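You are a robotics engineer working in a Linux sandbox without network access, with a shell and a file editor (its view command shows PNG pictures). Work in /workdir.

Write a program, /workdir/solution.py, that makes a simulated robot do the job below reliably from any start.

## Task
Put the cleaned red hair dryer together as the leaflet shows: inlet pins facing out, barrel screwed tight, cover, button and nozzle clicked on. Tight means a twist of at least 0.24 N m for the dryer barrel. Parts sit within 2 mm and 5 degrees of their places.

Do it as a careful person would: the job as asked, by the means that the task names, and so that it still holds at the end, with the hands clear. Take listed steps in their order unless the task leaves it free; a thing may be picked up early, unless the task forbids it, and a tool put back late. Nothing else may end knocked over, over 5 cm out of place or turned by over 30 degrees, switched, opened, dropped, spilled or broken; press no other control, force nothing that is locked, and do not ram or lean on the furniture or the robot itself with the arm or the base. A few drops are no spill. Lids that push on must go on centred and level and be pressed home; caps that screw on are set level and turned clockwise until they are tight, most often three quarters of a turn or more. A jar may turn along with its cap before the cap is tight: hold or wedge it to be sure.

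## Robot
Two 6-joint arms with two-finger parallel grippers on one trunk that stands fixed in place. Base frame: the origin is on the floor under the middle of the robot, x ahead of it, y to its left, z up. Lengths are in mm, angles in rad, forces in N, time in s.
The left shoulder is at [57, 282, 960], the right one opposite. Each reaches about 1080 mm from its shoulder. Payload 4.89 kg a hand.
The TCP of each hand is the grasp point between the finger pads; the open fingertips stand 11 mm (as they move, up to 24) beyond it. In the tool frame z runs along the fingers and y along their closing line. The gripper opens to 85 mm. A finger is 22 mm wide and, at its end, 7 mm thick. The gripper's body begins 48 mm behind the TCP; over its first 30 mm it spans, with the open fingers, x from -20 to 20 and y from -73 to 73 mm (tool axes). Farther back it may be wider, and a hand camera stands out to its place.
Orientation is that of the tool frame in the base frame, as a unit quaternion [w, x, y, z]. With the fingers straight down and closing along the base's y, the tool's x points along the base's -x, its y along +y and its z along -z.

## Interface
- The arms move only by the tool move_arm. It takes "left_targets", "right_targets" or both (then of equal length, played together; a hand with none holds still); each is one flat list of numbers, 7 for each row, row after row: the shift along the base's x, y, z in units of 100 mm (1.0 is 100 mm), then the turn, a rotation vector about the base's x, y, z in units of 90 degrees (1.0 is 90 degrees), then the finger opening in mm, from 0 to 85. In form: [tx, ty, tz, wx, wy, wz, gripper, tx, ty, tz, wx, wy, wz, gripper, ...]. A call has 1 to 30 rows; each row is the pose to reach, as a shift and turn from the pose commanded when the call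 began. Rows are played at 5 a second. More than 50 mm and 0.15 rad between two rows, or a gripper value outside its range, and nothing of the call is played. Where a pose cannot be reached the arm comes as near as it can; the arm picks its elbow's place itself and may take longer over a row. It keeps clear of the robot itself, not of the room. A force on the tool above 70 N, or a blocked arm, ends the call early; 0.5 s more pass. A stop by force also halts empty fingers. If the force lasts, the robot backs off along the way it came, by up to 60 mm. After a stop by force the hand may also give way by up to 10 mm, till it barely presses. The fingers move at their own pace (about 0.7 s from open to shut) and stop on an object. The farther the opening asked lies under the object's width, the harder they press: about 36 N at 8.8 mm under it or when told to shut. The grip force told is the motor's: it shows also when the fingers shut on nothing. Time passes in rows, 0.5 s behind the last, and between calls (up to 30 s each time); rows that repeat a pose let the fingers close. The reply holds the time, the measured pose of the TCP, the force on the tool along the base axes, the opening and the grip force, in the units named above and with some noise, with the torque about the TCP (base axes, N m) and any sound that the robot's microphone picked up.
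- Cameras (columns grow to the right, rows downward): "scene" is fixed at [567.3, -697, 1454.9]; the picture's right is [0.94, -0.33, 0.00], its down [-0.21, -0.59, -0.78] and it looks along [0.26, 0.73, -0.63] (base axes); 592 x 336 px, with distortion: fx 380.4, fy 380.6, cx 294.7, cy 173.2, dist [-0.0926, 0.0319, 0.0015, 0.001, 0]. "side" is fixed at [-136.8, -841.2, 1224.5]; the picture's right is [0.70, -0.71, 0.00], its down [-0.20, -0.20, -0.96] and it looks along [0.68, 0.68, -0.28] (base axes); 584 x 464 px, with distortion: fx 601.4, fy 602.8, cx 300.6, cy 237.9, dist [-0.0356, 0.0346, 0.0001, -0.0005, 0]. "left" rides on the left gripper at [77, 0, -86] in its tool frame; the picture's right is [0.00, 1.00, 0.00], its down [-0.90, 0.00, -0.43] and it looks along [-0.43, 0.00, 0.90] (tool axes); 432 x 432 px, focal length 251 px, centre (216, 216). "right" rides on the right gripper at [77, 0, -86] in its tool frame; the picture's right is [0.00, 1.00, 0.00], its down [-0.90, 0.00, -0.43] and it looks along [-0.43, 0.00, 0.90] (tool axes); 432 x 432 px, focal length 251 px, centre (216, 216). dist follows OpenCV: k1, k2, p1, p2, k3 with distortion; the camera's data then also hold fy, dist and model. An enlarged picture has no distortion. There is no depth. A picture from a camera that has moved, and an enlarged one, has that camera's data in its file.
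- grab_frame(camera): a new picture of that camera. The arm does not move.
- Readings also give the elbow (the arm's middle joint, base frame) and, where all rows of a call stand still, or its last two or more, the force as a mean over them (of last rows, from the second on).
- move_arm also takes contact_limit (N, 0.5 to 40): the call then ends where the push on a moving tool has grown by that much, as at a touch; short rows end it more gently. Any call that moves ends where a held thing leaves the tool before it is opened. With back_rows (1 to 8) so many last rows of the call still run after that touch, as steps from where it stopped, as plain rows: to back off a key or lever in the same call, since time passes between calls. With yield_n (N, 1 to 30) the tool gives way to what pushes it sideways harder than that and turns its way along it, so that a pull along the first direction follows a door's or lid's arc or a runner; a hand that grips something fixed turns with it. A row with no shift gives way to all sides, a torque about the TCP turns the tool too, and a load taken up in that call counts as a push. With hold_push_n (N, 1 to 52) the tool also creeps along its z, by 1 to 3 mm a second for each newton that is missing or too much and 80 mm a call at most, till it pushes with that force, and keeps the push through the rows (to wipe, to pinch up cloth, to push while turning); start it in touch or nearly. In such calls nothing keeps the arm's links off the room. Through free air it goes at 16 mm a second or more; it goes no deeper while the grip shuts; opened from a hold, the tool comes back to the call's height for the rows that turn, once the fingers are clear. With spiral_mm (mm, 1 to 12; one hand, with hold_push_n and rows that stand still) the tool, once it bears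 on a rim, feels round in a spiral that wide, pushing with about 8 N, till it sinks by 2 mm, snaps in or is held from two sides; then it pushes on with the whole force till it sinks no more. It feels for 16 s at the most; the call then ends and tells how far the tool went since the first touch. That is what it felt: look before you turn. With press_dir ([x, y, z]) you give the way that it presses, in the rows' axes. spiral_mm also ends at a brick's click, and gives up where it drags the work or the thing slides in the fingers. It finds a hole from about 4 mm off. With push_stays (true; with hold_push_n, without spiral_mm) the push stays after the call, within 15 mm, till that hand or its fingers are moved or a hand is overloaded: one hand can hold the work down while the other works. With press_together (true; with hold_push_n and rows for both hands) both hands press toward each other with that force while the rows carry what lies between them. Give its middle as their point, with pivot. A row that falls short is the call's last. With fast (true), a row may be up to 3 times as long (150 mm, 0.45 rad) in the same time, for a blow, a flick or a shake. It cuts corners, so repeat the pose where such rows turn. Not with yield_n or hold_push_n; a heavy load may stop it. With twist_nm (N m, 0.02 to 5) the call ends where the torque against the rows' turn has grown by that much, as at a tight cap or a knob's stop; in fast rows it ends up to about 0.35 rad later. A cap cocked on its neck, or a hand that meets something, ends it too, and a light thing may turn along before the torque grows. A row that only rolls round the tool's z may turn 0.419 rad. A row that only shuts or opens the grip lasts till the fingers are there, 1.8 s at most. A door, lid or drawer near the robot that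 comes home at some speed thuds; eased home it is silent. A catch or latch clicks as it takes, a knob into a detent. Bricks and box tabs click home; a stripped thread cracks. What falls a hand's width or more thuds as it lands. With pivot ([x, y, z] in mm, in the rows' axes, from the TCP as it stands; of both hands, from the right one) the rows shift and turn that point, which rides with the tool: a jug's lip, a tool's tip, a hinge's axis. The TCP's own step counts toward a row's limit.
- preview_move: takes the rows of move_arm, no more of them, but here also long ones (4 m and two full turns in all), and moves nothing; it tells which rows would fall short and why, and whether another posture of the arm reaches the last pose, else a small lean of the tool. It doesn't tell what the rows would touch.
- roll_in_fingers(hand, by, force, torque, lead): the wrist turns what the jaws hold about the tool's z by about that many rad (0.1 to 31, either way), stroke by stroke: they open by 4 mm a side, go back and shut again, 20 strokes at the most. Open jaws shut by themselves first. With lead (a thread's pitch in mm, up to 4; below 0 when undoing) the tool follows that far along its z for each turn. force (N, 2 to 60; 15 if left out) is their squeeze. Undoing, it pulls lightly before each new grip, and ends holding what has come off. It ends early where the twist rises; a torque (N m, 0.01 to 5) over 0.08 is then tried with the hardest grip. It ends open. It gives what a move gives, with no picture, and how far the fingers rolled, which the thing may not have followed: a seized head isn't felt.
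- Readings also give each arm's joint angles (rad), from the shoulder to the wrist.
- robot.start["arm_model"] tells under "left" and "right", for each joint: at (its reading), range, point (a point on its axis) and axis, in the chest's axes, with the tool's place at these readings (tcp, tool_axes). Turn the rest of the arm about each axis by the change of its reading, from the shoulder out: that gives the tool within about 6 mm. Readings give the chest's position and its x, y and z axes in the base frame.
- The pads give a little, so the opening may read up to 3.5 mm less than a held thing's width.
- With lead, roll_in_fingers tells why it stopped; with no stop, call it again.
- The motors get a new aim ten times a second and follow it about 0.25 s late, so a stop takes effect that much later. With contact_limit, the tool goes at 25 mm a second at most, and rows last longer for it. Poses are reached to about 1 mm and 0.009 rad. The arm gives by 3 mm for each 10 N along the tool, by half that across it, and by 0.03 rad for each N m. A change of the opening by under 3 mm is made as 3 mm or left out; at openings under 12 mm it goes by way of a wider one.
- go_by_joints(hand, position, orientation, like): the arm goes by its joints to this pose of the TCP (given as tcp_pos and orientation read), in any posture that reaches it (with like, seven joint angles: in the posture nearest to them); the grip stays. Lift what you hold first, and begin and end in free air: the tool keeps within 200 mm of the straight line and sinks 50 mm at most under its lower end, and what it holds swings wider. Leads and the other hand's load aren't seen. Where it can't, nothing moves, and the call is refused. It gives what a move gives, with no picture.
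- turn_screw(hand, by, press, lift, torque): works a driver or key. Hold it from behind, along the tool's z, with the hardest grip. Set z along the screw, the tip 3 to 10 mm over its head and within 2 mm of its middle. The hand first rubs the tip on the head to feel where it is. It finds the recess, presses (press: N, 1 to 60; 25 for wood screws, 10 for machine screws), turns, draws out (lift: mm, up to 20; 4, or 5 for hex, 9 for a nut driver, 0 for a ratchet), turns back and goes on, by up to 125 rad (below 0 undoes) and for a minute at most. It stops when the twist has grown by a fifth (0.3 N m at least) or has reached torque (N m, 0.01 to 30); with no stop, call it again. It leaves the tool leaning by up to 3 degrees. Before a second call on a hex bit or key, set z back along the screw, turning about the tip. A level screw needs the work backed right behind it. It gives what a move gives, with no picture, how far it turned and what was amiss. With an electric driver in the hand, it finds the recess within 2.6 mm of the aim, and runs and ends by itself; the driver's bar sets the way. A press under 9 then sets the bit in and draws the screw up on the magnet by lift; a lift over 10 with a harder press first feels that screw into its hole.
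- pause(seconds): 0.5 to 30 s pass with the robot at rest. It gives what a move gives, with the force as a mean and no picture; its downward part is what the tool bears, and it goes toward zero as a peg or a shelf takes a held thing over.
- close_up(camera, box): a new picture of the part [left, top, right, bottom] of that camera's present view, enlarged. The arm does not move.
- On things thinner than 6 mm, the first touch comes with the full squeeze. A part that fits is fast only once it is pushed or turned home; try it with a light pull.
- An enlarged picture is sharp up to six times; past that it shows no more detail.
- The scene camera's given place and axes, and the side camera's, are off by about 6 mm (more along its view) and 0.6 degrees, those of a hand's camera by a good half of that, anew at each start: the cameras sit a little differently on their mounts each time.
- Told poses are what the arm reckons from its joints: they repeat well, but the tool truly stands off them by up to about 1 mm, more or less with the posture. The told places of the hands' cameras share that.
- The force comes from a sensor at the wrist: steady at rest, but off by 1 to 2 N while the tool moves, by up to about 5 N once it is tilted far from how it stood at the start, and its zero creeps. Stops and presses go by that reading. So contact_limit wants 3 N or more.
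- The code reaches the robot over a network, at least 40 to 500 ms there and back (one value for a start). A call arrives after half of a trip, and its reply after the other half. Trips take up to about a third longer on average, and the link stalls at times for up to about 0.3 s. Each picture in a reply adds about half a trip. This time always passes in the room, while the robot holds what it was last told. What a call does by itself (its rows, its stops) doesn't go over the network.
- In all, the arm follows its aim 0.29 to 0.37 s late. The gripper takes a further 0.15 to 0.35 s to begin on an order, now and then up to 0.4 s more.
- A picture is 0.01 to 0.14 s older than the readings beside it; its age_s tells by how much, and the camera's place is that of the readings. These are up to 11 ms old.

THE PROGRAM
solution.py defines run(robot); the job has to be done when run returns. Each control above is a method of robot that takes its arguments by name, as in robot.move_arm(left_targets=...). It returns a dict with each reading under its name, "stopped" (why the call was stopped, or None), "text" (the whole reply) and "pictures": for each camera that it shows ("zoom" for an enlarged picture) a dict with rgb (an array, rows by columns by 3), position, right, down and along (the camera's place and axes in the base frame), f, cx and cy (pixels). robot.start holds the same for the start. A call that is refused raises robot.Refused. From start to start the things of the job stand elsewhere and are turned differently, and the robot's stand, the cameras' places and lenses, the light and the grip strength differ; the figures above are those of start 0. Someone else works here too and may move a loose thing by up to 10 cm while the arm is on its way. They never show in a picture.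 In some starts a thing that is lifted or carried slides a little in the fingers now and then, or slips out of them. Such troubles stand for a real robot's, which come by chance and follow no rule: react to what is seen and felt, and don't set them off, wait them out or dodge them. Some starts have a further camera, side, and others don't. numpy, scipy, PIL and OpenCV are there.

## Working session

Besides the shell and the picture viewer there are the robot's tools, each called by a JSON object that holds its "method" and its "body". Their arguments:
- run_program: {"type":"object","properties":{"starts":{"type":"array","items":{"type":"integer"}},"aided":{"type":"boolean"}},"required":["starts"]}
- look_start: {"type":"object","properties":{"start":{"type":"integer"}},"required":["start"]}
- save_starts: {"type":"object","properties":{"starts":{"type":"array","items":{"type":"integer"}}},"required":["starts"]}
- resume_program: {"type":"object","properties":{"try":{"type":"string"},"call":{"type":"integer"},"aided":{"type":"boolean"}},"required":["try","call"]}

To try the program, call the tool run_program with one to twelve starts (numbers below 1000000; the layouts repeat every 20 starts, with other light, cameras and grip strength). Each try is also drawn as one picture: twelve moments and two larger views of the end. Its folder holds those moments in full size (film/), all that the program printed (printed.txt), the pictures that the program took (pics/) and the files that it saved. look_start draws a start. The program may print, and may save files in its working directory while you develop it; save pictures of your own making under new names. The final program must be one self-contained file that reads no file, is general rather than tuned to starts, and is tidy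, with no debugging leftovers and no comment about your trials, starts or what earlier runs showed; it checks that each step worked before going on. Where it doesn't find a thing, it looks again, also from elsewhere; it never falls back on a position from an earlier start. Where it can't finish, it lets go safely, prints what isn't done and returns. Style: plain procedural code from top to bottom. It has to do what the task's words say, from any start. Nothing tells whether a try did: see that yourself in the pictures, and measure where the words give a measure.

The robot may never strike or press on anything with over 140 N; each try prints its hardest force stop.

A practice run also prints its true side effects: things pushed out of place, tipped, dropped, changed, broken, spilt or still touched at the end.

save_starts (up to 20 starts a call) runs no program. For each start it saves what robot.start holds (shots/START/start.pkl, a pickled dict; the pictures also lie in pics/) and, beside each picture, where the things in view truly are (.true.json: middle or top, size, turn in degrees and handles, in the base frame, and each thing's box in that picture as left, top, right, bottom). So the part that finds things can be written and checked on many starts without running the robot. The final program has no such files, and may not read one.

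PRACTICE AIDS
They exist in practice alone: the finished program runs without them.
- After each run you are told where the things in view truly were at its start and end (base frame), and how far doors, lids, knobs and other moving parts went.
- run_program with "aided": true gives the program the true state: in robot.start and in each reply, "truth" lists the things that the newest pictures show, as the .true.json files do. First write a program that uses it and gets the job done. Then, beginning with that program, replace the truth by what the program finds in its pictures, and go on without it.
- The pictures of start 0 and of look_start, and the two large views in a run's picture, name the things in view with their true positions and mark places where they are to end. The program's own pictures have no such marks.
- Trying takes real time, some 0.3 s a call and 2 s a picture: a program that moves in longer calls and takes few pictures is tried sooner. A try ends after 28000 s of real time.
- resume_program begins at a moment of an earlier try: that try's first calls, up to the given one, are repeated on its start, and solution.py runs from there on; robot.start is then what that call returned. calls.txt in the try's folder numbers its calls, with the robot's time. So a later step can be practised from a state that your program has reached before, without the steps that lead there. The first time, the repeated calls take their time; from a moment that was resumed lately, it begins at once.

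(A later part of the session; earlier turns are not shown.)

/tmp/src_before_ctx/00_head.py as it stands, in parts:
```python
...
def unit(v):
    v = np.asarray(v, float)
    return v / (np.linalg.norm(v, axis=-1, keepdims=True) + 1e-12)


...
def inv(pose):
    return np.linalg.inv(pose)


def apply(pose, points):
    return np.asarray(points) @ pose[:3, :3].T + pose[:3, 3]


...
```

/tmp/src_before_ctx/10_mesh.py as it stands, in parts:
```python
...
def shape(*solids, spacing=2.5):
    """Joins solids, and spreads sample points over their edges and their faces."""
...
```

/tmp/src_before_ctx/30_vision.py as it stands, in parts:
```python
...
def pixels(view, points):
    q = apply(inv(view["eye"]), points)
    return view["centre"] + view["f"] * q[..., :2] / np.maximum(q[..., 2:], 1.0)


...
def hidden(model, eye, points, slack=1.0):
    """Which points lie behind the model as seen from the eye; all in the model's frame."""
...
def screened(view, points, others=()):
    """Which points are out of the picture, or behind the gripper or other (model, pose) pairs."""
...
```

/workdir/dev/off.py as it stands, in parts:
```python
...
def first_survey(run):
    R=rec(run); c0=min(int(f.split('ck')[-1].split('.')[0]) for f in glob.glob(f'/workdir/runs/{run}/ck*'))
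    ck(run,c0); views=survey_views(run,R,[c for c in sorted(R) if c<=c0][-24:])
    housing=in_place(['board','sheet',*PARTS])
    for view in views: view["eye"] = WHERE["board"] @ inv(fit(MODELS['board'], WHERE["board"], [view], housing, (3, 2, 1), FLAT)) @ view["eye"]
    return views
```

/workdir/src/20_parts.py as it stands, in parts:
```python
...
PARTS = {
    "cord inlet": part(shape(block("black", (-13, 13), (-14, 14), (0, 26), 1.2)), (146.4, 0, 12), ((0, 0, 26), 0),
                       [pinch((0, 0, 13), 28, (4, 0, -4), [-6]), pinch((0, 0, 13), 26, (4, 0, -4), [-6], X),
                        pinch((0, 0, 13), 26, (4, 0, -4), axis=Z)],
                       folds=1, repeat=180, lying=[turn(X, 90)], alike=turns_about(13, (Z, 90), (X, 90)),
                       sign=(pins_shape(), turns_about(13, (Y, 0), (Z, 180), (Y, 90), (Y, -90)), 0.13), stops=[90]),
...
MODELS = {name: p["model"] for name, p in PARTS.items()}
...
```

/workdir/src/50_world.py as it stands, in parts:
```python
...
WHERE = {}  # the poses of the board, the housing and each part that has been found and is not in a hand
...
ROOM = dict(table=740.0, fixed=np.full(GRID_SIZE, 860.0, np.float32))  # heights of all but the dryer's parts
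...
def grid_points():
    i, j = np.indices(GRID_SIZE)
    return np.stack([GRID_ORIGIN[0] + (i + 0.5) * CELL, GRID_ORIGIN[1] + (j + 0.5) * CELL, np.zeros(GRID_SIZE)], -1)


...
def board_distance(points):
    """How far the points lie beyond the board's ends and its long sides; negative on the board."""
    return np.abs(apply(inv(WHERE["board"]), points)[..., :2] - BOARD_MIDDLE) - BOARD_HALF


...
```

```bash
cd /workdir && ls runs | tail -50 && du -sh runs && df -h . | tail -1 && nproc && free -g && cat dev/log.py && cat dev/searchtest.py && cat src/20_parts.py
```

```text
018_start101
018_start102
018_start104
018_start105
018_start107
018_start108
018_start113
018_start115
018_start118
019_start120
019_start124
019_start127
020_start141
020_start142
020_start143
020_start144
020_start145
020_start146
020_start147
020_start150
020_start151
020_start153
020_start155
020_start159
021_start146
024_start151
024_start221
024_start222
024_start223
024_start226
024_start227
024_start233
024_start239
025_start244
025_start248
025_start249
025_start252
025_start254
025_start256
025_start257
025_start258
026_start256
027_start260
027_start264
027_start267
027_start269
027_start272
027_start276
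027_start277
027_start279
3.2G	runs
/dev/vda        252G  4.8G   77G   6% /
2
               total        used        free      shared  buff/cache   available
Mem:               3           0           3           0           0           3
Swap:              0           0           0

# ---- dev logging
import pickle, sys, time, traceback
np.set_printoptions(precision=2,suppress=True,linewidth=170)
CALLS=[0]; VIEWS=[]; DEPTH=[0]
def fmt(p): return f"{p[:3,3].round(1)} z{p[:3,2]} y{heading(p[:3,0]):.1f}"
def say(*a): print(f"{CALLS[0]:3d} {float(LINK['reading'].get('t',0)):5.0f}"+' '*DEPTH[0],*a)
_act=act
def act(control,**a):
    r=_act(control,**a); CALLS[0]+=1
    if r.get('stopped') and 'force on the tool changed' not in r['stopped'] or r.get('heard'): say('  !',control,(r.get('stopped') or '')[:110],'heard',r.get('heard'))
    if control=='roll_in_fingers': say('  roll',r.get('fingers rolled'),r.get('strokes'))
    if 'spiral_mm' in a: say('  spiral',' | '.join(r['text'].split('chest axes')[1].split('\n')[1:])[:200])
    return r
_photograph=photograph
def photograph(hand,box):
    v=_photograph(hand,box); v['tool'],v['width'],v['hand'],v['call']=tool_pose(hand),float(reading(hand,'width')),hand,CALLS[0]
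    VIEWS.append(v); del VIEWS[:-6]
    RECORD.append(dict({k:v[k] for k in ('eye','f','centre','tool','width','hand','call')},WHERE=dict(WHERE),HELD=dict(HELD),ASSEMBLED=list(ASSEMBLED),table=ROOM['table']))
    return v
RECORD=[]
def snap(tag,items,view):
    im=np.clip(255*(view['rgb']/255)**0.75,0,255).astype(np.uint8).copy()
    for model,pose in items:
        i=outline(model,pose,view['eye'][:3,3]); P=apply(pose,model['points'][i]); P=P[~screened(view,P)]
        for u,v in pixels(view,P): cv2.circle(im,(int(u*4-2),int(v*4-2)),4,(0,255,255),-1,cv2.LINE_AA,2)
    cv2.imwrite(f'o{view["call"]:03d}_{tag.replace(" ","_")}.jpg',im[...,::-1])
STATE=('WHERE','HELD','AIM','OPENING','EYE','ROOM','ASSEMBLED','MEASURED','REFUTED','FAILED')
def checkpoint():
    import gzip; pickle.dump({k:globals()[k] for k in STATE},gzip.open(f'ck{CALLS[0]}.pkl.gz','wb',1))
def restore(robot,path,call):
    import gzip; LINK.update(robot=robot,reading=dict(robot.start)); CALLS[0]=call
    for k,v in pickle.load(gzip.open(path,'rb')).items():
        globals()[k].clear(); (globals()[k].extend if isinstance(v,list) else globals()[k].update)(v)
    MEASURED.add('housing')
def hook(fn,before=None,after=None):
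    inner=globals()[fn]
    def outer(*a,**k):
        if before: before(*a,**k)
        DEPTH[0]+=1
        try: r=inner(*a,**k)
        finally: DEPTH[0]-=1
        if after: after(r,*a,**k)
        return r
    globals()[fn]=outer
LAST={}
def _adv(name): say('==',name); checkpoint()
hook('advance',_adv)
hook('find_housing',after=lambda r: say('housing',fmt(WHERE['housing'])))
hook('calibrate',after=lambda r,h: say('calibrated',h,(inv(CAMERA)@EYE[h])[:3,3]))
hook('search',after=lambda r,name,views,around=None,*a,**k: around is None and say('search',name,None if r[0] is None else fmt(r[0]),round(r[1],2)))
def _best(r,name,views):
    say('pose',name,fmt(r[0]),round(r[1],2))
    for v in views[-2:]: snap('look '+name,[(MODELS[name],r[0])],v)
hook('best_pose',after=_best)
hook('sign_strength',after=lambda r,name,pose,views: r is not None and say('sign',sign_normal(name,pose),round(r,3)))
def _take(plan,views):
    g=plan['grasp']; t=WHERE[plan['name']]@plan['approach']
    say('take',plan['name'],plan['hand'],'w',g['width'],'open',plan['opening'],'tool',fmt(t),'rest',None if plan['rest'] is None else round(angle(plan['rest'][:3,2],Z)),'cost',round(plan['cost'],1))
hook('take',_take)
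hook('agreement',after=lambda r,model,pose,views,*a,**k: LAST.update(agree=r,model=model,pose=pose) or (sys._getframe(2).f_code.co_name in ('take','measure_base','measure_housing') and (say(sys._getframe(2).f_code.co_name,'sees',fmt(pose),round(r,2)),snap('pre',[(model,pose)],views[0]))))
def _held(r,hand):
    n,p=HELD[hand]; v=VIEWS[-1]; d=p[:3,3]-LAST['held'][:3,3]
    say('held',fmt(p),'moved',d.round(1),round(angle(p[:3,2],LAST['held'][:3,2]),1),'sure',round(_agree(MODELS[n],v['tool']@p,[v]),2),'w',reading(hand,'width')); snap('held '+n,[(MODELS[n],v['tool']@p)],v)
_agree=agreement
hook('measure_held',lambda hand: LAST.update(held=HELD[hand][1]),_held)
def _feel(r,hand,goal,step=3.,limit=4.):
    at=(inv(WHERE['housing'])@tool_pose(hand)@HELD[hand][1])[:3,3] if hand in HELD else ''
    say('feel',limit,'short',round(r,1),at,'F',reading(hand,'ft_force'))
hook('feel_way',after=_feel)
hook('touch_top',after=lambda r,hand,name,force=0: say('touch',force,'excess',round(r,2)))
hook('stand_down',lambda hand,rest: say('stand down'))
hook('survey',lambda attempt: say('survey',attempt))
hook('empty_hand',lambda hand: (hand in HELD or AIM[hand][2,3]<940) and say('empty',hand,hand in HELD,reading(hand,'width')))
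_run=run
def run(robot):
    sys.stdout=open('log.txt','w',1)
    try:
        if 'RESUME' in globals():
            restore(robot,*RESUME)
            for name in PARTS:
                if name not in ASSEMBLED and not assemble(name): break
                if name==globals().get('UNTIL'): break
            for hand in HANDS: empty_hand(hand); travel(hand,parked(hand),85)
        else: _run(robot)
    except Exception: traceback.print_exc(file=sys.stdout)
    finally:
        say('END',time.process_time()); pickle.dump(RECORD,open('record.pkl','wb')); sys.stdout.close(); sys.stdout=sys.__stdout__
        print(''.join(l[:110].rstrip()+'\n' for l in open('log.txt') if not l[:3].strip().isdigit())[-900:])
exec(open('/workdir/dev/off.py').read())
ORDER=['dryer barrel','handle cover','lint filter','fan switch','heat switch','dryer nozzle','dryer motor','heater coil','heat sleeve','hair guard','fan wheel','front grille','cord inlet','cool button']
def stitched(Q):
    c=Q[0]['centre']; im=np.zeros((836,836,3),np.float32)
    for q in Q:
        M=np.c_[np.eye(2),c-q['centre']]; w=cv2.warpAffine(q['rgb'].astype(np.float32),M,(836,836)); m=cv2.warpAffine(np.ones((432,432),np.float32),M,(836,836))>.999; im[m]=w[m]
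    v=cook(dict(Q[0],rgb=im)); k=int(round((c-Q[3]['centre'])[0])); v['gx'][:,k-3:k+3]=v['gy'][k-3:k+3]=0
    return v
def survey_data(n):
    T0,T,D=pickle.load(open(f'/workdir/runs/018_start{n}/data.pkl','rb')); return T,[stitched(D[k:k+4]) for k in range(0,24,4)]
def mid(name,p): c=MODELS[name]['corners']; return apply(p,(c.min(0)+c.max(0))/2)
if __name__=='__main__':
  for n in [int(a) for a in sys.argv[1:]]:
    T,V=survey_data(n); WHERE.clear(); ROOM['table']=740.
    t0=time.time(); h,sc=search('housing',V[:1]); h=placed(levelled(h),(*h[:2,3],751.6)); WHERE['housing']=levelled(fit(MODELS['housing'],h,V,widths=(3,2,1.2,.7),stiff=FLAT))
    c=T['dryer housing']['centre']; WHERE['housing'][:2,3]=c[0],c[1]+63.7; map_room(V); s=f'{n}: housing {sc:.2f}'
    for name in ORDER:
        p,sc=search(name,V)
        if p is None: s+=f' | {name.split()[1]} NONE'; continue
        e,a=np.linalg.norm(mid(name,p)-T[name]['centre']),angle(p[:3,2],Z)-T[name]['tilt']; WHERE[name]=p
        s+=f' | {name.split()[1]} {sc:.2f}'+(f' **e{e:.0f} a{a:.0f} t{T[name]["tilt"]}' if e>4.5 or abs(a)>10 else '')
    print(s,f'{time.time()-t0:.0f}s',flush=True)
    pickle.dump((dict(WHERE),dict(ROOM),[v['eye'] for v in V]),open(f'/tmp/found{n}.pkl','wb'))
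    import resource; print('  peak MB',resource.getrusage(resource.RUSAGE_SELF).ru_maxrss//1024) if n==int(sys.argv[1]) else None

# ---------------------------------------------------------------- the dryer's parts, each upright on its own origin

BOARD_HALF, BOARD_MIDDLE, BOARD_THICKNESS = np.array([350.0, 115.0]), np.array([50.0, 55.0]), 12.0
LEAFLET_LEAN = 30.0


def housing_shape():
    walls = [block("red", (33, 164), ys, (10, 30)) for ys in ((-18, -15.5), (15.5, 18))]
    ribs = [block("black", xs, (-14.5, 14.5), (12, 29.4)) for xs in ((65.3, 66.3), (93.6, 98), (125.6, 132.2))]
    posts = [block("red", (160.6, 163.6), ys, (12, 30)) for ys in ((-14.5, -9.2), (9.2, 14.5))]
    return shape(tube("red", 31.6, 37, 0, 48), tube("black", 31.6, 33.6, 48, 58),
                 lathe("red", [(3, 2), (3, 44), (1.1, 47), (0, 47)], n=16), lathe("grey", [(32, 3), (0, 3)]),
                 block("red", (36, 164), (-15.5, 15.5), (9.5, 12)), *walls, *ribs, *posts)


def board_shape():
    """The board's outline and the blocks of the nest on it, in the frame of the housing that they hold."""
    outline = np.array([(*(BOARD_MIDDLE + BOARD_HALF * corner), 0) for corner in ((-1, -1), (1, -1), (1, 1), (-1, 1))])
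    round_body = [moved(turn(Z, a), block("tan", (38, 52), (-12, 12), (0, 26))) for a in (60, 180, 300)]
    by_handle = [block("tan", (121, 145), ys, (0, 26)) for ys in ((-25, -19), (19, 25))]
    foot = mark(outline - BOARD_THICKNESS * Z, np.array([-Y, X, Y, -X]))
    return shape(mark(outline), foot, *round_body, *by_handle)


def leaflet_shape():
    """The lowest row of the leaflet's pictures, as it leans back toward its x."""
    frames = [mark(np.array([(0, y, 8), (0, y + 80.6, 8), (0, y + 80.6, 95), (0, y, 95)]), -X)
              for y in np.arange(-201.5, 200, 161.2)]
    return shape(*[moved(turn(Y, LEAFLET_LEAN), solid) for solid in [block("paper", (0, 1), (-210, 210), (0, 95)), *frames]],
                 spacing=5)


def switch_shape(colour):
    return shape(block(colour, (-12, 12), (-14, 14), (0, 26), 1.2),
                 lathe(colour, [(5.5, 26), (5.5, 35), (4.2, 37), (0, 37)], n=24))


def pins_shape():
    return shape(*[moved(shift(13, y, 13) @ turn(Y, 90), mark(circle(1.85, 0, n=8))) for y in (-4.4, 4.4)])


def button_shape():
    return shape(lathe("white", [(0, 8), (3.6, 8), (3.6, 0), (7, 0), (7, 10.8), (5.8, 12), (0, 12)], n=24),
                 mark(circle(6.9, 11, n=24)))


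def cover_shape():
    return shape(block("red", (-62, 62), (-18, 18), (0, 11)), tube("white", 0, 2.75, 11, 18.5, -45.7, 0, 16),
                 mark(circle(6.4, 11, -22, 0, 24)), mark(circle(6.4, 11, 10, 0, 24)))


def guard_shape():
    rings = [tube("grey", r - 1, r + 1, 1.5, 1.6) for r in (11.9, 16.4, 20.9, 25.4, 29.3)]
    return shape(tube("grey", 3.5, 7.5, 0, 10.8, n=24), *rings)


def fan_shape():
    blade = block("white", (7, 28), (-8, 8), (-0.4, 0.4))
    blades = [moved(turn(Z, k * 360 / 7) @ shift(z=5.2) @ turn(X, 37.5), blade) for k in range(7)]
    return shape(tube("white", 3.5, 7.5, 0, 20.5, n=24), *blades)


def motor_shape():
    return shape(lathe("black", [(0, 0), (31, 0), (31, 5.5), (33.4, 5.5), (33.4, 7.6), (0, 7.6)]),
                 lathe("grey", [(14.1, 7.6), (14.1, 34), (12, 36.8), (0, 36.8)]),
                 mark(circle(10.4, 36.8)), *[mark(circle(r, 7.6)) for r in (26.4, 22.1, 18.1)])


def coil_shape():
    fins = [moved(turn(Z, a), block("tan", (-18.7, 18.7), (-0.7, 0.7), (33.5, 66))) for a in (0, 60, 120)]
    return shape(tube("grey", 0, 19, 0, 33.5), tube("tan", 17, 18.6, 37, 59.5), *fins)


def barrel_shape():
    outside = [(34, 0), (37, 0), (37, 15), (27, 40), (26.9, 90), (24.7, 90), (24.7, 102), (23.1, 102)]
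    bands = [mark(circle(37.1, z), unit(circle(1, 0))) for z in (3.2, 11)]
    return shape(lathe("red", outside + [(23.1, 40), (34, 12), (34, 0), (37, 0)]), *bands)


def grille_shape():
    profile = [(0, 0), (22.5, 0), (22.5, 6), (24.7, 6), (24.7, 7.6), (7, 7.6), (7, 17), (5.6, 19), (2.8, 19.9), (0, 20)]
    return shape(lathe("grey", profile), *[mark(circle(r, 7.6)) for r in (19.6, 16.2, 13.9, 11.7)])


def nozzle_shape():
    unit_ring = circle(1, 0)
    oval = np.sign(unit_ring) * np.abs(unit_ring) ** 0.4
    outer, inner = oval * (33, 6.6, 0) + 66 * Z, oval * (31.4, 5, 0) + 66 * Z
    mouth = [circle(25.2, 0), circle(28.2, 0)]
    return shape(loft("black", mouth + [circle(28.2, 27.5), outer, inner, circle(25.2, 27.5)] + mouth))


def pinch(anchor, width, depths, fitting=(), axis=Y):
    """A place to hold a part: the fingers close along the axis, with their tips some depth beyond the anchor.

    The fitting depths are those at which, held from above, it can be put into its seat.
    """
    return dict(anchor=np.array(anchor, float), width=width, depths=depths, fitting=fitting, axis=axis)


def part(model, seat, top, pinches, base="housing", folds=0, repeat=0, lying=(), alike=(), sign=None, stops=(),
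         joint="loose", snug=0.0, drop=0.0):
    """Describes a part.

    seat: its place in the housing's frame, which has x along the handle; base is the part that centres it there.
    top: the point that is touched or pressed once it is in, and the opening of the fingers for that.
    folds: in how many ways it fits its seat in a full turn about its axis; 0 if in any.
    repeat: the turn about its axis after which it looks the same; 0 if it always does.
    lying: the turns that take it from upright to its other ways of resting.
    alike: the turns after which it looks nearly the same.
    sign: a small feature on one face, the turns that nothing else tells apart, and the contrast that proves it.
    stops: the tilts at which it may be let go when it can't be stood upright at once.
    joint: how it is made fast: loose, push, click or screw.
    snug: how far over its seat it begins to resist.
    drop: how far over its seat it is let go.
    """
    return dict(model=model, seat=shift(*seat), top=top, pinches=pinches, base=base, folds=folds, repeat=repeat,
                rests=[np.eye(4), *lying], alike=[np.eye(4), *alike], sign=sign, stops=stops, joint=joint, snug=snug,
                drop=drop)


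def turns_about(height, *turns):
    return [about(height * Z, turn(axis, degrees)) for axis, degrees in turns]


def switch(colour, x):
    return part(switch_shape(colour), (x, 0, 12), ((0, 0, 26), 15),
                [pinch((0, 0, 13), 28, (4, 0, -4), [-6]), pinch((0, 0, 13), 24, (4, 0, -4), axis=X)],
                folds=2, repeat=180, lying=[turn(Y, 90), turn(X, 90)], stops=[90],
                alike=[about(13 * Z, align(Z, up) @ turn(Z, yaw)) for up in (X, -X, Y, -Y, Z, -Z) for yaw in (0, 90)])


def disc_part(model, seat, hub, rim, overturned, **more):
    """A flat round part with a hub; hub and rim are (height, width), overturned is its tilt with the hub down."""
    pinches = [pinch((0, 0, hub[0]), hub[1], (4.5, 3, 1.5), (4.5, 3)), pinch((0, 0, rim[0]), rim[1], (5, 3, 1.5))]
    return part(model, (0, 0, seat), ((0, 0, model["corners"][:, 2].max()), 10.5 * (seat < 50)), pinches,
                lying=[turn(Y, overturned), turn(Y, 180)], stops=(40, 55, 66), **more)


PARTS = {
    "cord inlet": part(shape(block("black", (-13, 13), (-14, 14), (0, 26), 1.2)), (146.4, 0, 12), ((0, 0, 26), 0),
                       [pinch((0, 0, 13), 28, (4, 0, -4), [-6]), pinch((0, 0, 13), 26, (4, 0, -4), [-6], X),
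                        pinch((0, 0, 13), 26, (4, 0, -4), axis=Z)],
                       folds=1, repeat=180, lying=[turn(X, 90)], alike=turns_about(13, (Z, 90), (X, 90)),
                       sign=(pins_shape(), turns_about(13, (Y, 0), (Z, 180), (Y, 90), (Y, -90)), 0.13), stops=[90]),
    "fan switch": switch("blue", 111.8),
    "heat switch": switch("yellow", 80),
    "handle cover": part(cover_shape(), (102, 0, 30), ((32, 0, 11.7), 0),
                         [pinch((x, 0, 7), 36, (4.5, 3, 1.5, 0, -2), (4.5, 3, 1.5) * (abs(x) < 30))
                          for x in (0, -20, 20, -48, 48)],
                         folds=1, repeat=360, lying=[turn(X, 90), turn(X, -90), turn(Y, -176)],
                         alike=turns_about(5.5, (Z, 180), (X, 180), (Y, 180)), stops=(30, 45, 60), joint="click",
                         snug=2.4),
    "cool button": part(button_shape(), (56.5, 0, 41.9), ((0, 0, 12), 0),
                        [pinch((0, 0, 7.5), 14, (4.5, 2), (4.5, 2.5)), pinch((0, 0, 4.5), 14, [2]),
                         pinch((6, 0, 7.5), 14, [2.5]), pinch((-6, 0, 7.5), 14, [2.5]),
                         pinch((0, 0, 6), 12, [3], axis=Z)], "handle cover",
                        alike=turns_about(6, *[(axis, 90) for axis in circle(1, 0, n=12)]),
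                        sign=(shape(mark(circle(3.6, 0, n=24), -Z)), turns_about(6, (Y, 0), (Y, 180)), 0.07),
                        lying=[turn(Y, 90)], stops=(20, 120), joint="click", snug=1.5),
    "lint filter": disc_part(shape(tube("green", 7.5, 30.3, 0, 4.4), tube("white", 3.5, 7.5, 0, 14.4, n=24)), 4.4,
                             (11, 15), (2.2, 60.6), 156, joint="push", snug=34, drop=7),
    "hair guard": disc_part(guard_shape(), 19, (8, 15), (1, 60.6), 158,
                            alike=[shift(*step) for step in np.vstack([circle(2.2, 0, n=8), 2 * Z, -2 * Z])]
                            + turns_about(1.55, (X, 180))),
    "fan wheel": disc_part(fan_shape(), 30, (17, 15), (5, 56), 153, repeat=360 / 7),
    "dryer motor": part(motor_shape(), (0, 0, 52.5), ((0, 0, 36.2), 0),
                        [pinch((0, 0, 27), 28.2, (12, 8, 4), (12, 8)), pinch((0, 0, 5), 66.8, (8, 4))],
                        lying=[turn(Y, 125), turn(Y, 180)], stops=(25, 40, 125)),
    "heater coil": part(coil_shape(), (0, 0, 60), ((0, 0, 66), 0), [pinch((0, 0, 28), 38, (8, 4), [4])], "dryer motor",
                        repeat=60, lying=[turn(Y, 90)], stops=[90]),
    "heat sleeve": part(shape(tube("tan", 20.2, 21.8, 0, 70)), (0, 0, 60), ((0, 0, 70), 36),
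                        [pinch((0, 0, 50), 43.6, (10, 6), [6])], "heater coil", lying=[turn(Y, 90)]),
    "dryer barrel": part(barrel_shape(), (0, 0, 48), ((0, 0, 102), 42),
                         [pinch((0, 0, 72), 54, (14, 8), [8]), pinch((0, 0, 58), 54, [14])],
                         lying=[turn(Y, 98), turn(Y, 90), turn(Y, 180)], stops=[98], joint="screw", snug=6.4, drop=6.4),
    "front grille": disc_part(grille_shape(), 144, (14, 14), (5, 49.4), 148, base="dryer barrel"),
    "dryer nozzle": part(nozzle_shape(), (0, 0, 138), ((0, 0, 66), 8),
                         [pinch((0, 0, 20), 56.4, (8, 4), (8, 4), turn(Z, a)[:3, 1]) for a in (0, 20, -20, 40, -40)]
                         + [pinch((0, 0, 14), 56.4, (8, 4), axis=X), pinch((0, 0, 58), 66, (14, 8), axis=X)],
                         "dryer barrel", folds=2, repeat=180, lying=[turn(X, 90), turn(X, 120), turn(Y, 95)],
                         stops=(20, 90), joint="click", snug=10),
}
MODELS = {name: p["model"] for name, p in PARTS.items()}
MODELS.update(housing=housing_shape(), board=board_shape(), leaflet=leaflet_shape(),
              sheet=shape(moved(turn(Y, LEAFLET_LEAN), block("paper", (0, 3), (-212, 212), (-6, 297))), spacing=20))
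```

```bash
cd /workdir && cat src/00_head.py src/10_mesh.py src/30_vision.py
```

```text
"""Assembles the red hair dryer in the order of its leaflet.

Parts are found in the hand cameras by matching small edge models, stood upright where they lie or are out of
reach, measured again in the fingers, fitted by feel and checked by eye. Lengths are in mm, angles in degrees.
"""
from functools import lru_cache
from itertools import product

import cv2
import numpy as np
from scipy.spatial.transform import Rotation

HANDS = ("left", "right")
X, Y, Z = np.eye(3)


# ---------------------------------------------------------------- poses (4 x 4 matrices)

def unit(v):
    v = np.asarray(v, float)
    return v / (np.linalg.norm(v, axis=-1, keepdims=True) + 1e-12)


def shift(x=0.0, y=0.0, z=0.0):
    pose = np.eye(4)
    pose[:3, 3] = x, y, z
    return pose


def spin(rotvec):
    """A turn about the origin, given as a rotation vector in rad."""
    pose = np.eye(4)
    pose[:3, :3] = cv2.Rodrigues(np.asarray(rotvec, float))[0]
    return pose


def turn(axis, degrees):
    return spin(unit(axis) * np.radians(degrees))


def about(point, motion):
    """The same motion with its centre moved to the point."""
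    return shift(*point) @ motion @ shift(*-np.asarray(point, float))


def placed(pose, point):
    pose = pose.copy()
    pose[:3, 3] = point
    return pose


def inv(pose):
    return np.linalg.inv(pose)


def apply(pose, points):
    return np.asarray(points) @ pose[:3, :3].T + pose[:3, 3]


def rotvec_between(start, end):
    return Rotation.from_matrix(end[:3, :3] @ start[:3, :3].T).as_rotvec()


def angle(a, b):
    return np.degrees(np.arccos(np.clip(unit(a) @ unit(b), -1, 1)))


def heading(v):
    return np.degrees(np.arctan2(v[1], v[0]))


def align(a, b):
    """The shortest turn that takes direction a to direction b."""
    axis = np.cross(unit(a), unit(b))
    if np.linalg.norm(axis) < 1e-6:
        axis = np.cross(a, X if abs(unit(a)[0]) < 0.9 else Y)
    return turn(axis, angle(a, b))


def levelled(pose):
    """The pose with its small tilt taken out."""
    return about(pose[:3, 3], align(pose[:3, 2], Z)) @ pose


def between(start, end, share):
    pose = spin(rotvec_between(start, end) * share) @ start
    return placed(pose, start[:3, 3] + share * (end[:3, 3] - start[:3, 3]))


# ---------------------------------------------------------------- shapes

def circle(radius, z, x=0.0, y=0.0, n=40):
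    a = np.arange(n) * 2 * np.pi / n
    return np.stack([x + radius * np.cos(a), y + radius * np.sin(a), np.full(n, float(z))], 1)


def loft(colour, rings):
    """A skin over closed rings of points. Outside is on the right as the rings follow each other."""
    a = np.array(rings, float)
    b = np.roll(a, -1, 1)
    normal = unit(np.cross(b[1:] - a[:-1], a[1:] - b[:-1]))
    faces = np.concatenate([np.stack([a[:-1], b[:-1], b[1:]], 2), np.stack([a[:-1], b[1:], a[1:]], 2)])
    lengthwise = np.stack([a[:-1], a[1:], normal, np.roll(normal, 1, 1)], 2)
    round_about = np.stack([a[1:-1], b[1:-1], normal[:-1], normal[1:]], 2)
    edges = np.concatenate([lengthwise, round_about]).reshape(-1, 4, 3)
    return dict(colour=colour, faces=faces.reshape(-1, 3, 3), edges=edges, drawn=False)


def lathe(colour, profile, x=0.0, y=0.0, n=40):
    """A round solid from (radius, height) pairs that run from below, up the outside and inward over the top."""
    return loft(colour, [circle(r, z, x, y, n) for r, z in profile])


def tube(colour, inner, outer, low, high, x=0.0, y=0.0, n=40):
    profile = [(inner, low), (outer, low), (outer, high), (inner, high)]
    return lathe(colour, profile + ([(inner, low), (outer, low)] if inner else []), x, y, n)


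def block(colour, xs, ys, zs, bevel=0.0):
    def ring(inset, z):
        (x0, x1), (y0, y1), c = np.add(xs, (inset, -inset)), np.add(ys, (inset, -inset)), bevel - inset
        corners = [(x0 + c, y0), (x1 - c, y0), (x1, y0 + c), (x1, y1 - c), (x1 - c, y1), (x0 + c, y1), (x0, y1 - c),
                   (x0, y0 + c)]
        return [(x, y, z) for x, y in corners[::1 if bevel else 2]]

    low, high = zs
    sides = [ring(0, low + bevel), ring(0, high - bevel)]
    if bevel:
        sides = [ring(bevel, low)] + sides + [ring(bevel, high)]
    caps = [[(np.mean(xs), np.mean(ys), z)] * len(sides[0]) for z in zs]
    return loft(colour, caps[:1] + sides + caps[1:])


def mark(ring, normal=Z):
    """A closed line that shows on a flat face: a hole's or a slot's rim, or the border of a colour."""
    normals = np.broadcast_to(normal, ring.shape)
    return dict(colour=None, faces=np.zeros((0, 3, 3)), drawn=True,
                edges=np.stack([ring, np.roll(ring, -1, 0), normals, normals], 1))


def moved(pose, solid):
    edges = np.concatenate([apply(pose, solid["edges"][:, :2]), solid["edges"][:, 2:] @ pose[:3, :3].T], 1)
    return dict(solid, faces=apply(pose, solid["faces"]), edges=edges)


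def shape(*solids, spacing=2.5):
    """Joins solids, and spreads sample points over their edges and their faces."""
    edges = np.concatenate([s["edges"] for s in solids])
    drawn = np.concatenate([np.full(len(s["edges"]), s["drawn"]) for s in solids])
    length = np.linalg.norm(edges[:, 1] - edges[:, 0], axis=1)
    bend = np.sum(edges[:, 2] * edges[:, 3], 1)
    keep = (length > 0.7) & (drawn | (bend < 0.9999)) & (np.linalg.norm(edges[:, 2:], axis=2).min(1) > 0.5)
    edges, sharp, length = edges[keep], (drawn | (bend < 0.6))[keep], length[keep]
    count = np.ceil(length / spacing).astype(int)
    i = np.repeat(np.arange(len(edges)), count)
    share = (np.concatenate([np.arange(n) for n in count]) + 0.5) / count[i]
    step = edges[i, 1] - edges[i, 0]

    faces = np.concatenate([s["faces"] for s in solids])
    colours = np.concatenate([[s["colour"]] * len(s["faces"]) for s in solids])
    normals = np.cross(faces[:, 1] - faces[:, 0], faces[:, 2] - faces[:, 0])
    area = np.linalg.norm(normals, axis=1) / 2
    faces, colours, normals, area = (v[area > 1e-3] for v in (faces, colours, unit(normals), area))
    j = np.searchsorted(np.cumsum(area), np.arange(2, area.sum(), 4.0))
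    mix = np.random.default_rng(0).dirichlet((1, 1, 1), len(j))
    return dict(points=edges[i, 0] + share[:, None] * step, tangents=unit(step), normals=edges[i, 2:],
                sharp=sharp[i], length=(length / count)[i], faces=faces, face_normals=normals,
                corners=np.unique(faces.reshape(-1, 3).round(3), axis=0),
                skin=np.einsum("ij,ijk->ik", mix, faces[j]), skin_normals=normals[j], skin_colours=colours[j])


# ---------------------------------------------------------------- measuring a shape's pose in pictures

LEVEL, FLAT = (0.02, 0.02, 0.02, 1e6, 1e6, 0.02), (0.02, 0.02, 1e6, 1e6, 1e6, 0.02)  # what a fit may not change


def make_view(picture, eye):
    """A picture with its slopes (in 0.01 % a pixel), and the pose of its camera (x right, y down, z ahead)."""
    rgb = np.asarray(picture["rgb"], np.uint8)
    smooth = cv2.GaussianBlur(np.log(rgb + np.float32(12)), (0, 0), 1.0)
    gx, gy = (cv2.Sobel(smooth, cv2.CV_32F, dx, 1 - dx, scale=1250).round().astype(np.int16) for dx in (1, 0))
    return dict(eye=eye, f=picture["f"], centre=np.array([picture["cx"], picture["cy"]]), rgb=rgb, gx=gx, gy=gy,
                grain=max(40.0, float(np.median(np.linalg.norm(gx[::2, ::2], axis=2)))), screens=[])


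def seen_in(frame, view):
    """The same view, with its poses given in another frame."""
    back = inv(frame)
    return dict(view, eye=back @ view["eye"], screens=[(model, back @ pose) for model, pose in view["screens"]])


def pixels(view, points):
    q = apply(inv(view["eye"]), points)
    return view["centre"] + view["f"] * q[..., :2] / np.maximum(q[..., 2:], 1.0)


def in_picture(view, uv, border=3):
    return np.all((uv > border) & (uv < np.array(view["rgb"].shape[1::-1]) - border), axis=-1)


def sample(image, uv):
    """The image's values at an array (rows, columns, 2) of pixel positions."""
    return cv2.remap(image, (uv - 0.5).astype(np.float32), None, cv2.INTER_LINEAR, borderMode=cv2.BORDER_CONSTANT)


def hidden(model, eye, points, slack=1.0):
    """Which points lie behind the model as seen from the eye; all in the model's frame."""
    faces = model["faces"][np.sum(model["face_normals"] * (eye - model["faces"][:, 0]), 1) > 0] - eye
    rays = points - eye
    reach = np.linalg.norm(rays, axis=1)
    rays = rays / reach[:, None]
    sides = np.cross(faces, np.roll(faces, -1, 1))
    ray, face = np.nonzero((rays @ sides[:, 0].T < 0) & (rays @ sides[:, 1].T < 0) & (rays @ sides[:, 2].T < 0))
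    normal = sides[face].sum(1)
    depth = np.sum(normal * faces[face, 0], 1) / np.sum(normal * rays[ray], 1)
    result = np.zeros(len(points), bool)
    result[ray[(depth > 0) & (depth < reach[ray] - slack)]] = True
    return result


def screened(view, points, others=()):
    """Which points are out of the picture, or behind the gripper or other (model, pose) pairs."""
    eye = view["eye"][:3, 3]
    result = ~in_picture(view, pixels(view, points))
    for model, pose in list(view["screens"]) + list(others):
        back = inv(pose)
        result |= hidden(model, apply(back, eye), apply(back, points))
    return result


def outline(model, pose, eye):
    """Indices of the edge samples that show from the eye: creases that face it, and silhouettes."""
    eye = apply(inv(pose), eye)
    facing = np.einsum("ijk,ik->ij", model["normals"], eye - model["points"]) > 0
    i = np.nonzero((facing[:, 0] != facing[:, 1]) | (model["sharp"] & facing[:, 0]))[0]
    lifted = model["points"][i] + 0.25 * unit(model["normals"][i].sum(1))
    return i[~hidden(model, eye, lifted, 0.3)]


def edge_matches(model, pose, view, span, others=()):
    """Looks across each visible model edge, span mm to either side, for edges in the picture.

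    Gives the points, the directions of search, the points' weights, and offsets and strengths of what was found.
    """
    eye = view["eye"][:3, 3]
    i = outline(model, pose, eye)
    i = i[~screened(view, apply(pose, model["points"][i]), others)]
    if len(i) < 5:
        return None
    points, tangents = apply(pose, model["points"][i]), model["tangents"][i] @ pose[:3, :3].T
    across = np.cross(unit(points - eye), tangents)
    weight = model["length"][i] * np.linalg.norm(across, axis=1)
    across = unit(across)
    step = 0.8 * np.linalg.norm(points.mean(0) - eye) / view["f"]
    offsets = np.arange(-int(span / step) - 2, int(span / step) + 3) * step
    uv = pixels(view, points)
    along = unit(pixels(view, points + 0.1 * tangents) - uv)[:, None, :, None]
    line = uv[:, None] + offsets[None, :, None] * (pixels(view, points + 0.1 * across) - uv)[:, None] * 10
    gx, gy = sample(view["gx"], line), sample(view["gy"], line)
    strength = np.linalg.norm(gy * along[:, :, 0] - gx * along[:, :, 1], axis=2)
    askew = np.linalg.norm(gx * along[:, :, 0] + gy * along[:, :, 1], axis=2)
    before, here, after = strength[:, :-2], strength[:, 1:-1], strength[:, 2:]
    peak = (here > before) & (here >= after)
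    found = offsets[1:-1] + step * peak * 0.5 * (after - before) / np.maximum(2 * here - before - after, 1e-9)
    clean = peak * np.maximum(0, here - 1.5 * askew[:, 1:-1] - view["grain"])
    return points, across, weight, found, clean / (clean + 3 * view["grain"])


def pull(match, drift, width):
    """For each point, the offset of the picture's edge that it most likely belongs to, and how sure that is."""
    _, _, weight, found, strength = match
    likely = strength * np.exp(-0.5 * ((found - drift[:, None]) / width) ** 2)
    keen = likely ** 3
    return np.sum(keen * found, 1) / (keen.sum(1) + 1e-12) - drift, weight * likely.max(1)


def agreement(model, pose, views, others=(), width=0.45):
    """The share of the model's visible edges that the pictures confirm."""
    confirmed, total = 0.0, 30.0
    for view in views:
        match = edge_matches(model, pose, view, 3 * width, others)
        if match:
            confirmed += pull(match, np.zeros(len(match[0])), width)[1].sum()
            total += match[2].sum()
    return confirmed / total


def fit(model, pose, views, others=(), widths=(3.0, 1.6, 0.8, 0.4), stiff=(0.02,) * 6):
    """Moves the model till its edges lie on those in the pictures. Stiff holds back shifts and turns (x, y, z)."""
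    for width in widths:
        matches = [m for m in (edge_matches(model, pose, v, 3 * width, others) for v in views) if m]
        if not matches:
            break
        pivot = apply(pose, model["corners"].mean(0))
        levers = [np.hstack([m[1], np.cross(m[0] - pivot, m[1]) / 30]) for m in matches]
        change = np.zeros(6)
        for _ in range(5):
            left, right = np.diag(stiff) * 1.0, -np.multiply(stiff, change)
            for match, lever in zip(matches, levers):
                offset, trust = pull(match, lever @ change, width)
                left += lever.T @ (lever * trust[:, None])
                right += lever.T @ (offset * trust)
            change += np.linalg.solve(left, right)
        pose = shift(*change[:3]) @ about(pivot, spin(change[3:] / 30)) @ pose
    return pose
```

```bash
cd /workdir && cat > /tmp/col1.py <<'EOF'
exec(open('/workdir/dev/off.py').read())
import os
runs=[r for r in sorted(os.listdir('runs')) if r[:3] in('024','025','027')]
out={}
for run in runs:
    try: views=first_survey(run)
    except Exception as e: print(run,'fail',e); continue
    rows={}
    for k,v in enumerate(views):
        logs=np.log(cv2.GaussianBlur(np.float32(v['rgb']),(0,0),1.0)+8)
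        pixel = (v["eye"][2, 3] - ROOM["table"]) / max(0.5, -v["eye"][2, 2]) / v["f"]; scale=min(1,pixel/2.5)
        grey = cv2.resize(v["rgb"].mean(2).astype(np.uint8), None, fx=scale, fy=scale, interpolation=cv2.INTER_AREA)
        light = logs.mean(2) - np.log(cv2.resize(cv2.medianBlur(grey, 71), logs.shape[1::-1]).astype(np.float32) + 8)
        U=np.dstack([logs[...,0]-logs[...,1],logs[...,2]-logs[...,1],light,logs.mean(2)])
        rows.setdefault(('all',k//3),[]).append(np.median(U.reshape(-1,4),0)[None])
        g=grid_points()[::4,::4].reshape(-1,3); d=board_distance(g).max(-1)
        for tag,P in (('board',g[d<-10]+752*Z),('table',g[(d>30)&(d<90)&(g[:,0]>600)]+740*Z)):
            P=P[~screened(v,P)]; u,w=pixels(v,P).astype(int).T
            rows.setdefault((tag,k//3),[]).append(U[w,u])
        for name in list(PARTS)+['housing']:
            if name not in WHERE: continue
            m=MODELS[name]; pose=WHERE[name]
            s=np.arange(0,len(m['skin']),5); e=apply(inv(pose),v['eye'][:3,3])
            s=s[np.sum(unit(e-m['skin'][s])*m['skin_normals'][s],1)>0.3]
            s=s[~hidden(m,e,m['skin'][s]+.3*m['skin_normals'][s])]
            P=apply(pose,m['skin'][s]); ok=~screened(v,P); u,w=pixels(v,P[ok]).astype(int).T
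            for c in set(m['skin_colours'][s][ok]):
                rows.setdefault(((name,c),k//3),[]).append(U[w,u][m['skin_colours'][s][ok]==c])
    out[run]={k:np.concatenate(v) for k,v in rows.items()}
    f=lambda k: np.median(out[run][k],0) if k in out[run] and len(out[run][k]) else np.zeros(4)
    print(run,'all',f(('all',0))[:2],f(('all',1))[:2],'board',f(('board',0))[[0,1,3]],f(('board',1))[[0,1,3]],'table',f(('table',0))[[0,1,3]],f(('table',1))[[0,1,3]],flush=True)
pickle.dump(out,open('/tmp/col.pkl','wb'))
EOF
python3 /tmp/col1.py
```

```text
024_start151 all [-0.02 -0.13] [ 0.04 -0.17] board [ 0.06 -0.27  4.44] [ 0.12 -0.3   4.52] table [-0.02 -0.13  4.32] [ 0.04 -0.16  4.54]
024_start221 all [ 0.07 -0.19] [ 0.12 -0.21] board [ 0.15 -0.34  4.74] [ 0.2  -0.35  4.56] table [ 0.07 -0.19  4.67] [ 0.12 -0.21  4.66]
024_start222 all [ 0.03 -0.17] [ 0.07 -0.19] board [ 0.11 -0.31  4.75] [ 0.16 -0.33  4.61] table [ 0.03 -0.17  4.69] [ 0.07 -0.19  4.67]
024_start223 all [ 0.01 -0.14] [-0.02 -0.13] board [ 0.09 -0.28  4.6 ] [ 0.06 -0.26  4.54] table [ 0.01 -0.14  4.57] [-0.02 -0.12  4.56]
024_start226 all [ 0.03 -0.14] [ 0.08 -0.18] board [ 0.11 -0.29  4.87] [ 0.16 -0.32  4.82] table [ 0.03 -0.14  4.77] [ 0.08 -0.18  4.84]
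024_start227 all [ 0.03 -0.16] [ 0.07 -0.16] board [ 0.11 -0.31  4.83] [ 0.15 -0.29  4.71] table [ 0.03 -0.16  4.75] [ 0.07 -0.16  4.77]
024_start233 all [ 0.11 -0.26] [ 0.04 -0.21] board [ 0.19 -0.41  4.78] [ 0.12 -0.35  4.76] table [ 0.11 -0.26  4.68] [ 0.04 -0.21  4.73]
024_start239 all [ 0.04 -0.23] [-0.03 -0.16] board [ 0.12 -0.38  4.67] [ 0.06 -0.3   4.73] table [ 0.04 -0.24  4.52] [-0.03 -0.16  4.69]
025_start244 all [ 0.09 -0.23] [ 0.08 -0.22] board [ 0.17 -0.37  4.94] [ 0.16 -0.36  4.43] table [ 0.09 -0.23  4.81] [ 0.08 -0.22  4.55]
025_start248 all [ 0.09 -0.2 ] [ 0.08 -0.21] board [ 0.17 -0.34  4.59] [ 0.16 -0.35  4.53] table [ 0.09 -0.2   4.46] [ 0.08 -0.22  4.54]
025_start249 all [ 0.11 -0.21] [ 0.04 -0.16] board [ 0.19 -0.36  4.68] [ 0.12 -0.31  4.65] table [ 0.11 -0.21  4.57] [ 0.04 -0.17  4.65]
025_start252 all [-0.03 -0.11] [-0.   -0.19] board [ 0.05 -0.25  4.76] [ 0.08 -0.33  4.64] table [-0.03 -0.11  4.67] [-0.   -0.19  4.57]
025_start254 all [ 0.06 -0.18] [ 0.09 -0.19] board [ 0.14 -0.32  4.62] [ 0.16 -0.32  4.5 ] table [ 0.06 -0.18  4.49] [ 0.08 -0.18  4.61]
025_start256 all [ 0.09 -0.21] [ 0.01 -0.18] board [ 0.17 -0.36  4.68] [ 0.09 -0.32  4.6 ] table [ 0.09 -0.22  4.56] [ 0.   -0.18  4.57]
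025_start257 all [ 0.03 -0.16] [ 0.02 -0.15] board [ 0.12 -0.3   4.55] [ 0.11 -0.29  4.53] table [ 0.03 -0.16  4.49] [ 0.02 -0.15  4.58]
025_start258 all [ 0.07 -0.2 ] [ 0.05 -0.22] board [ 0.15 -0.34  4.5 ] [ 0.13 -0.36  4.53] table [ 0.07 -0.2   4.46] [ 0.05 -0.23  4.54]
027_start260 all [ 0.04 -0.13] [ 0.06 -0.15] board [ 0.12 -0.27  4.65] [ 0.14 -0.28  4.5 ] table [ 0.04 -0.12  4.54] [ 0.06 -0.15  4.57]
027_start264 all [ 0.06 -0.15] [-0.02 -0.12] board [ 0.14 -0.3   4.74] [ 0.06 -0.26  4.68] table [ 0.06 -0.16  4.61] [-0.02 -0.12  4.68]
027_start267 all [ 0.05 -0.18] [ 0.07 -0.19] board [ 0.13 -0.32  4.62] [ 0.14 -0.32  4.55] table [ 0.05 -0.18  4.53] [ 0.07 -0.19  4.64]
027_start269 all [ 0.09 -0.2 ] [ 0.05 -0.2 ] board [ 0.18 -0.35  4.5 ] [ 0.12 -0.34  4.42] table [ 0.09 -0.2   4.4 ] [ 0.05 -0.2   4.48]
027_start272 all [ 0.03 -0.22] [ 0.  -0.1] board [ 0.12 -0.35  4.74] [ 0.08 -0.23  4.61] table [ 0.03 -0.21  4.65] [ 0.   -0.1   4.58]
027_start276 all [-0.02 -0.08] [-0.01 -0.1 ] board [ 0.07 -0.23  4.57] [ 0.07 -0.24  4.64] table [-0.02 -0.09  4.46] [-0.01 -0.1   4.64]
027_start277 all [ 0.01 -0.17] [ 0.04 -0.2 ] board [ 0.09 -0.32  4.84] [ 0.12 -0.32  4.84] table [ 0.01 -0.18  4.79] [ 0.04 -0.19  5.01]
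027_start279 all [-0.03 -0.1 ] [ 0.01 -0.13] board [ 0.06 -0.24  4.75] [ 0.09 -0.26  4.66] table [-0.03 -0.1   4.61] [ 0.01 -0.13  4.66]
```

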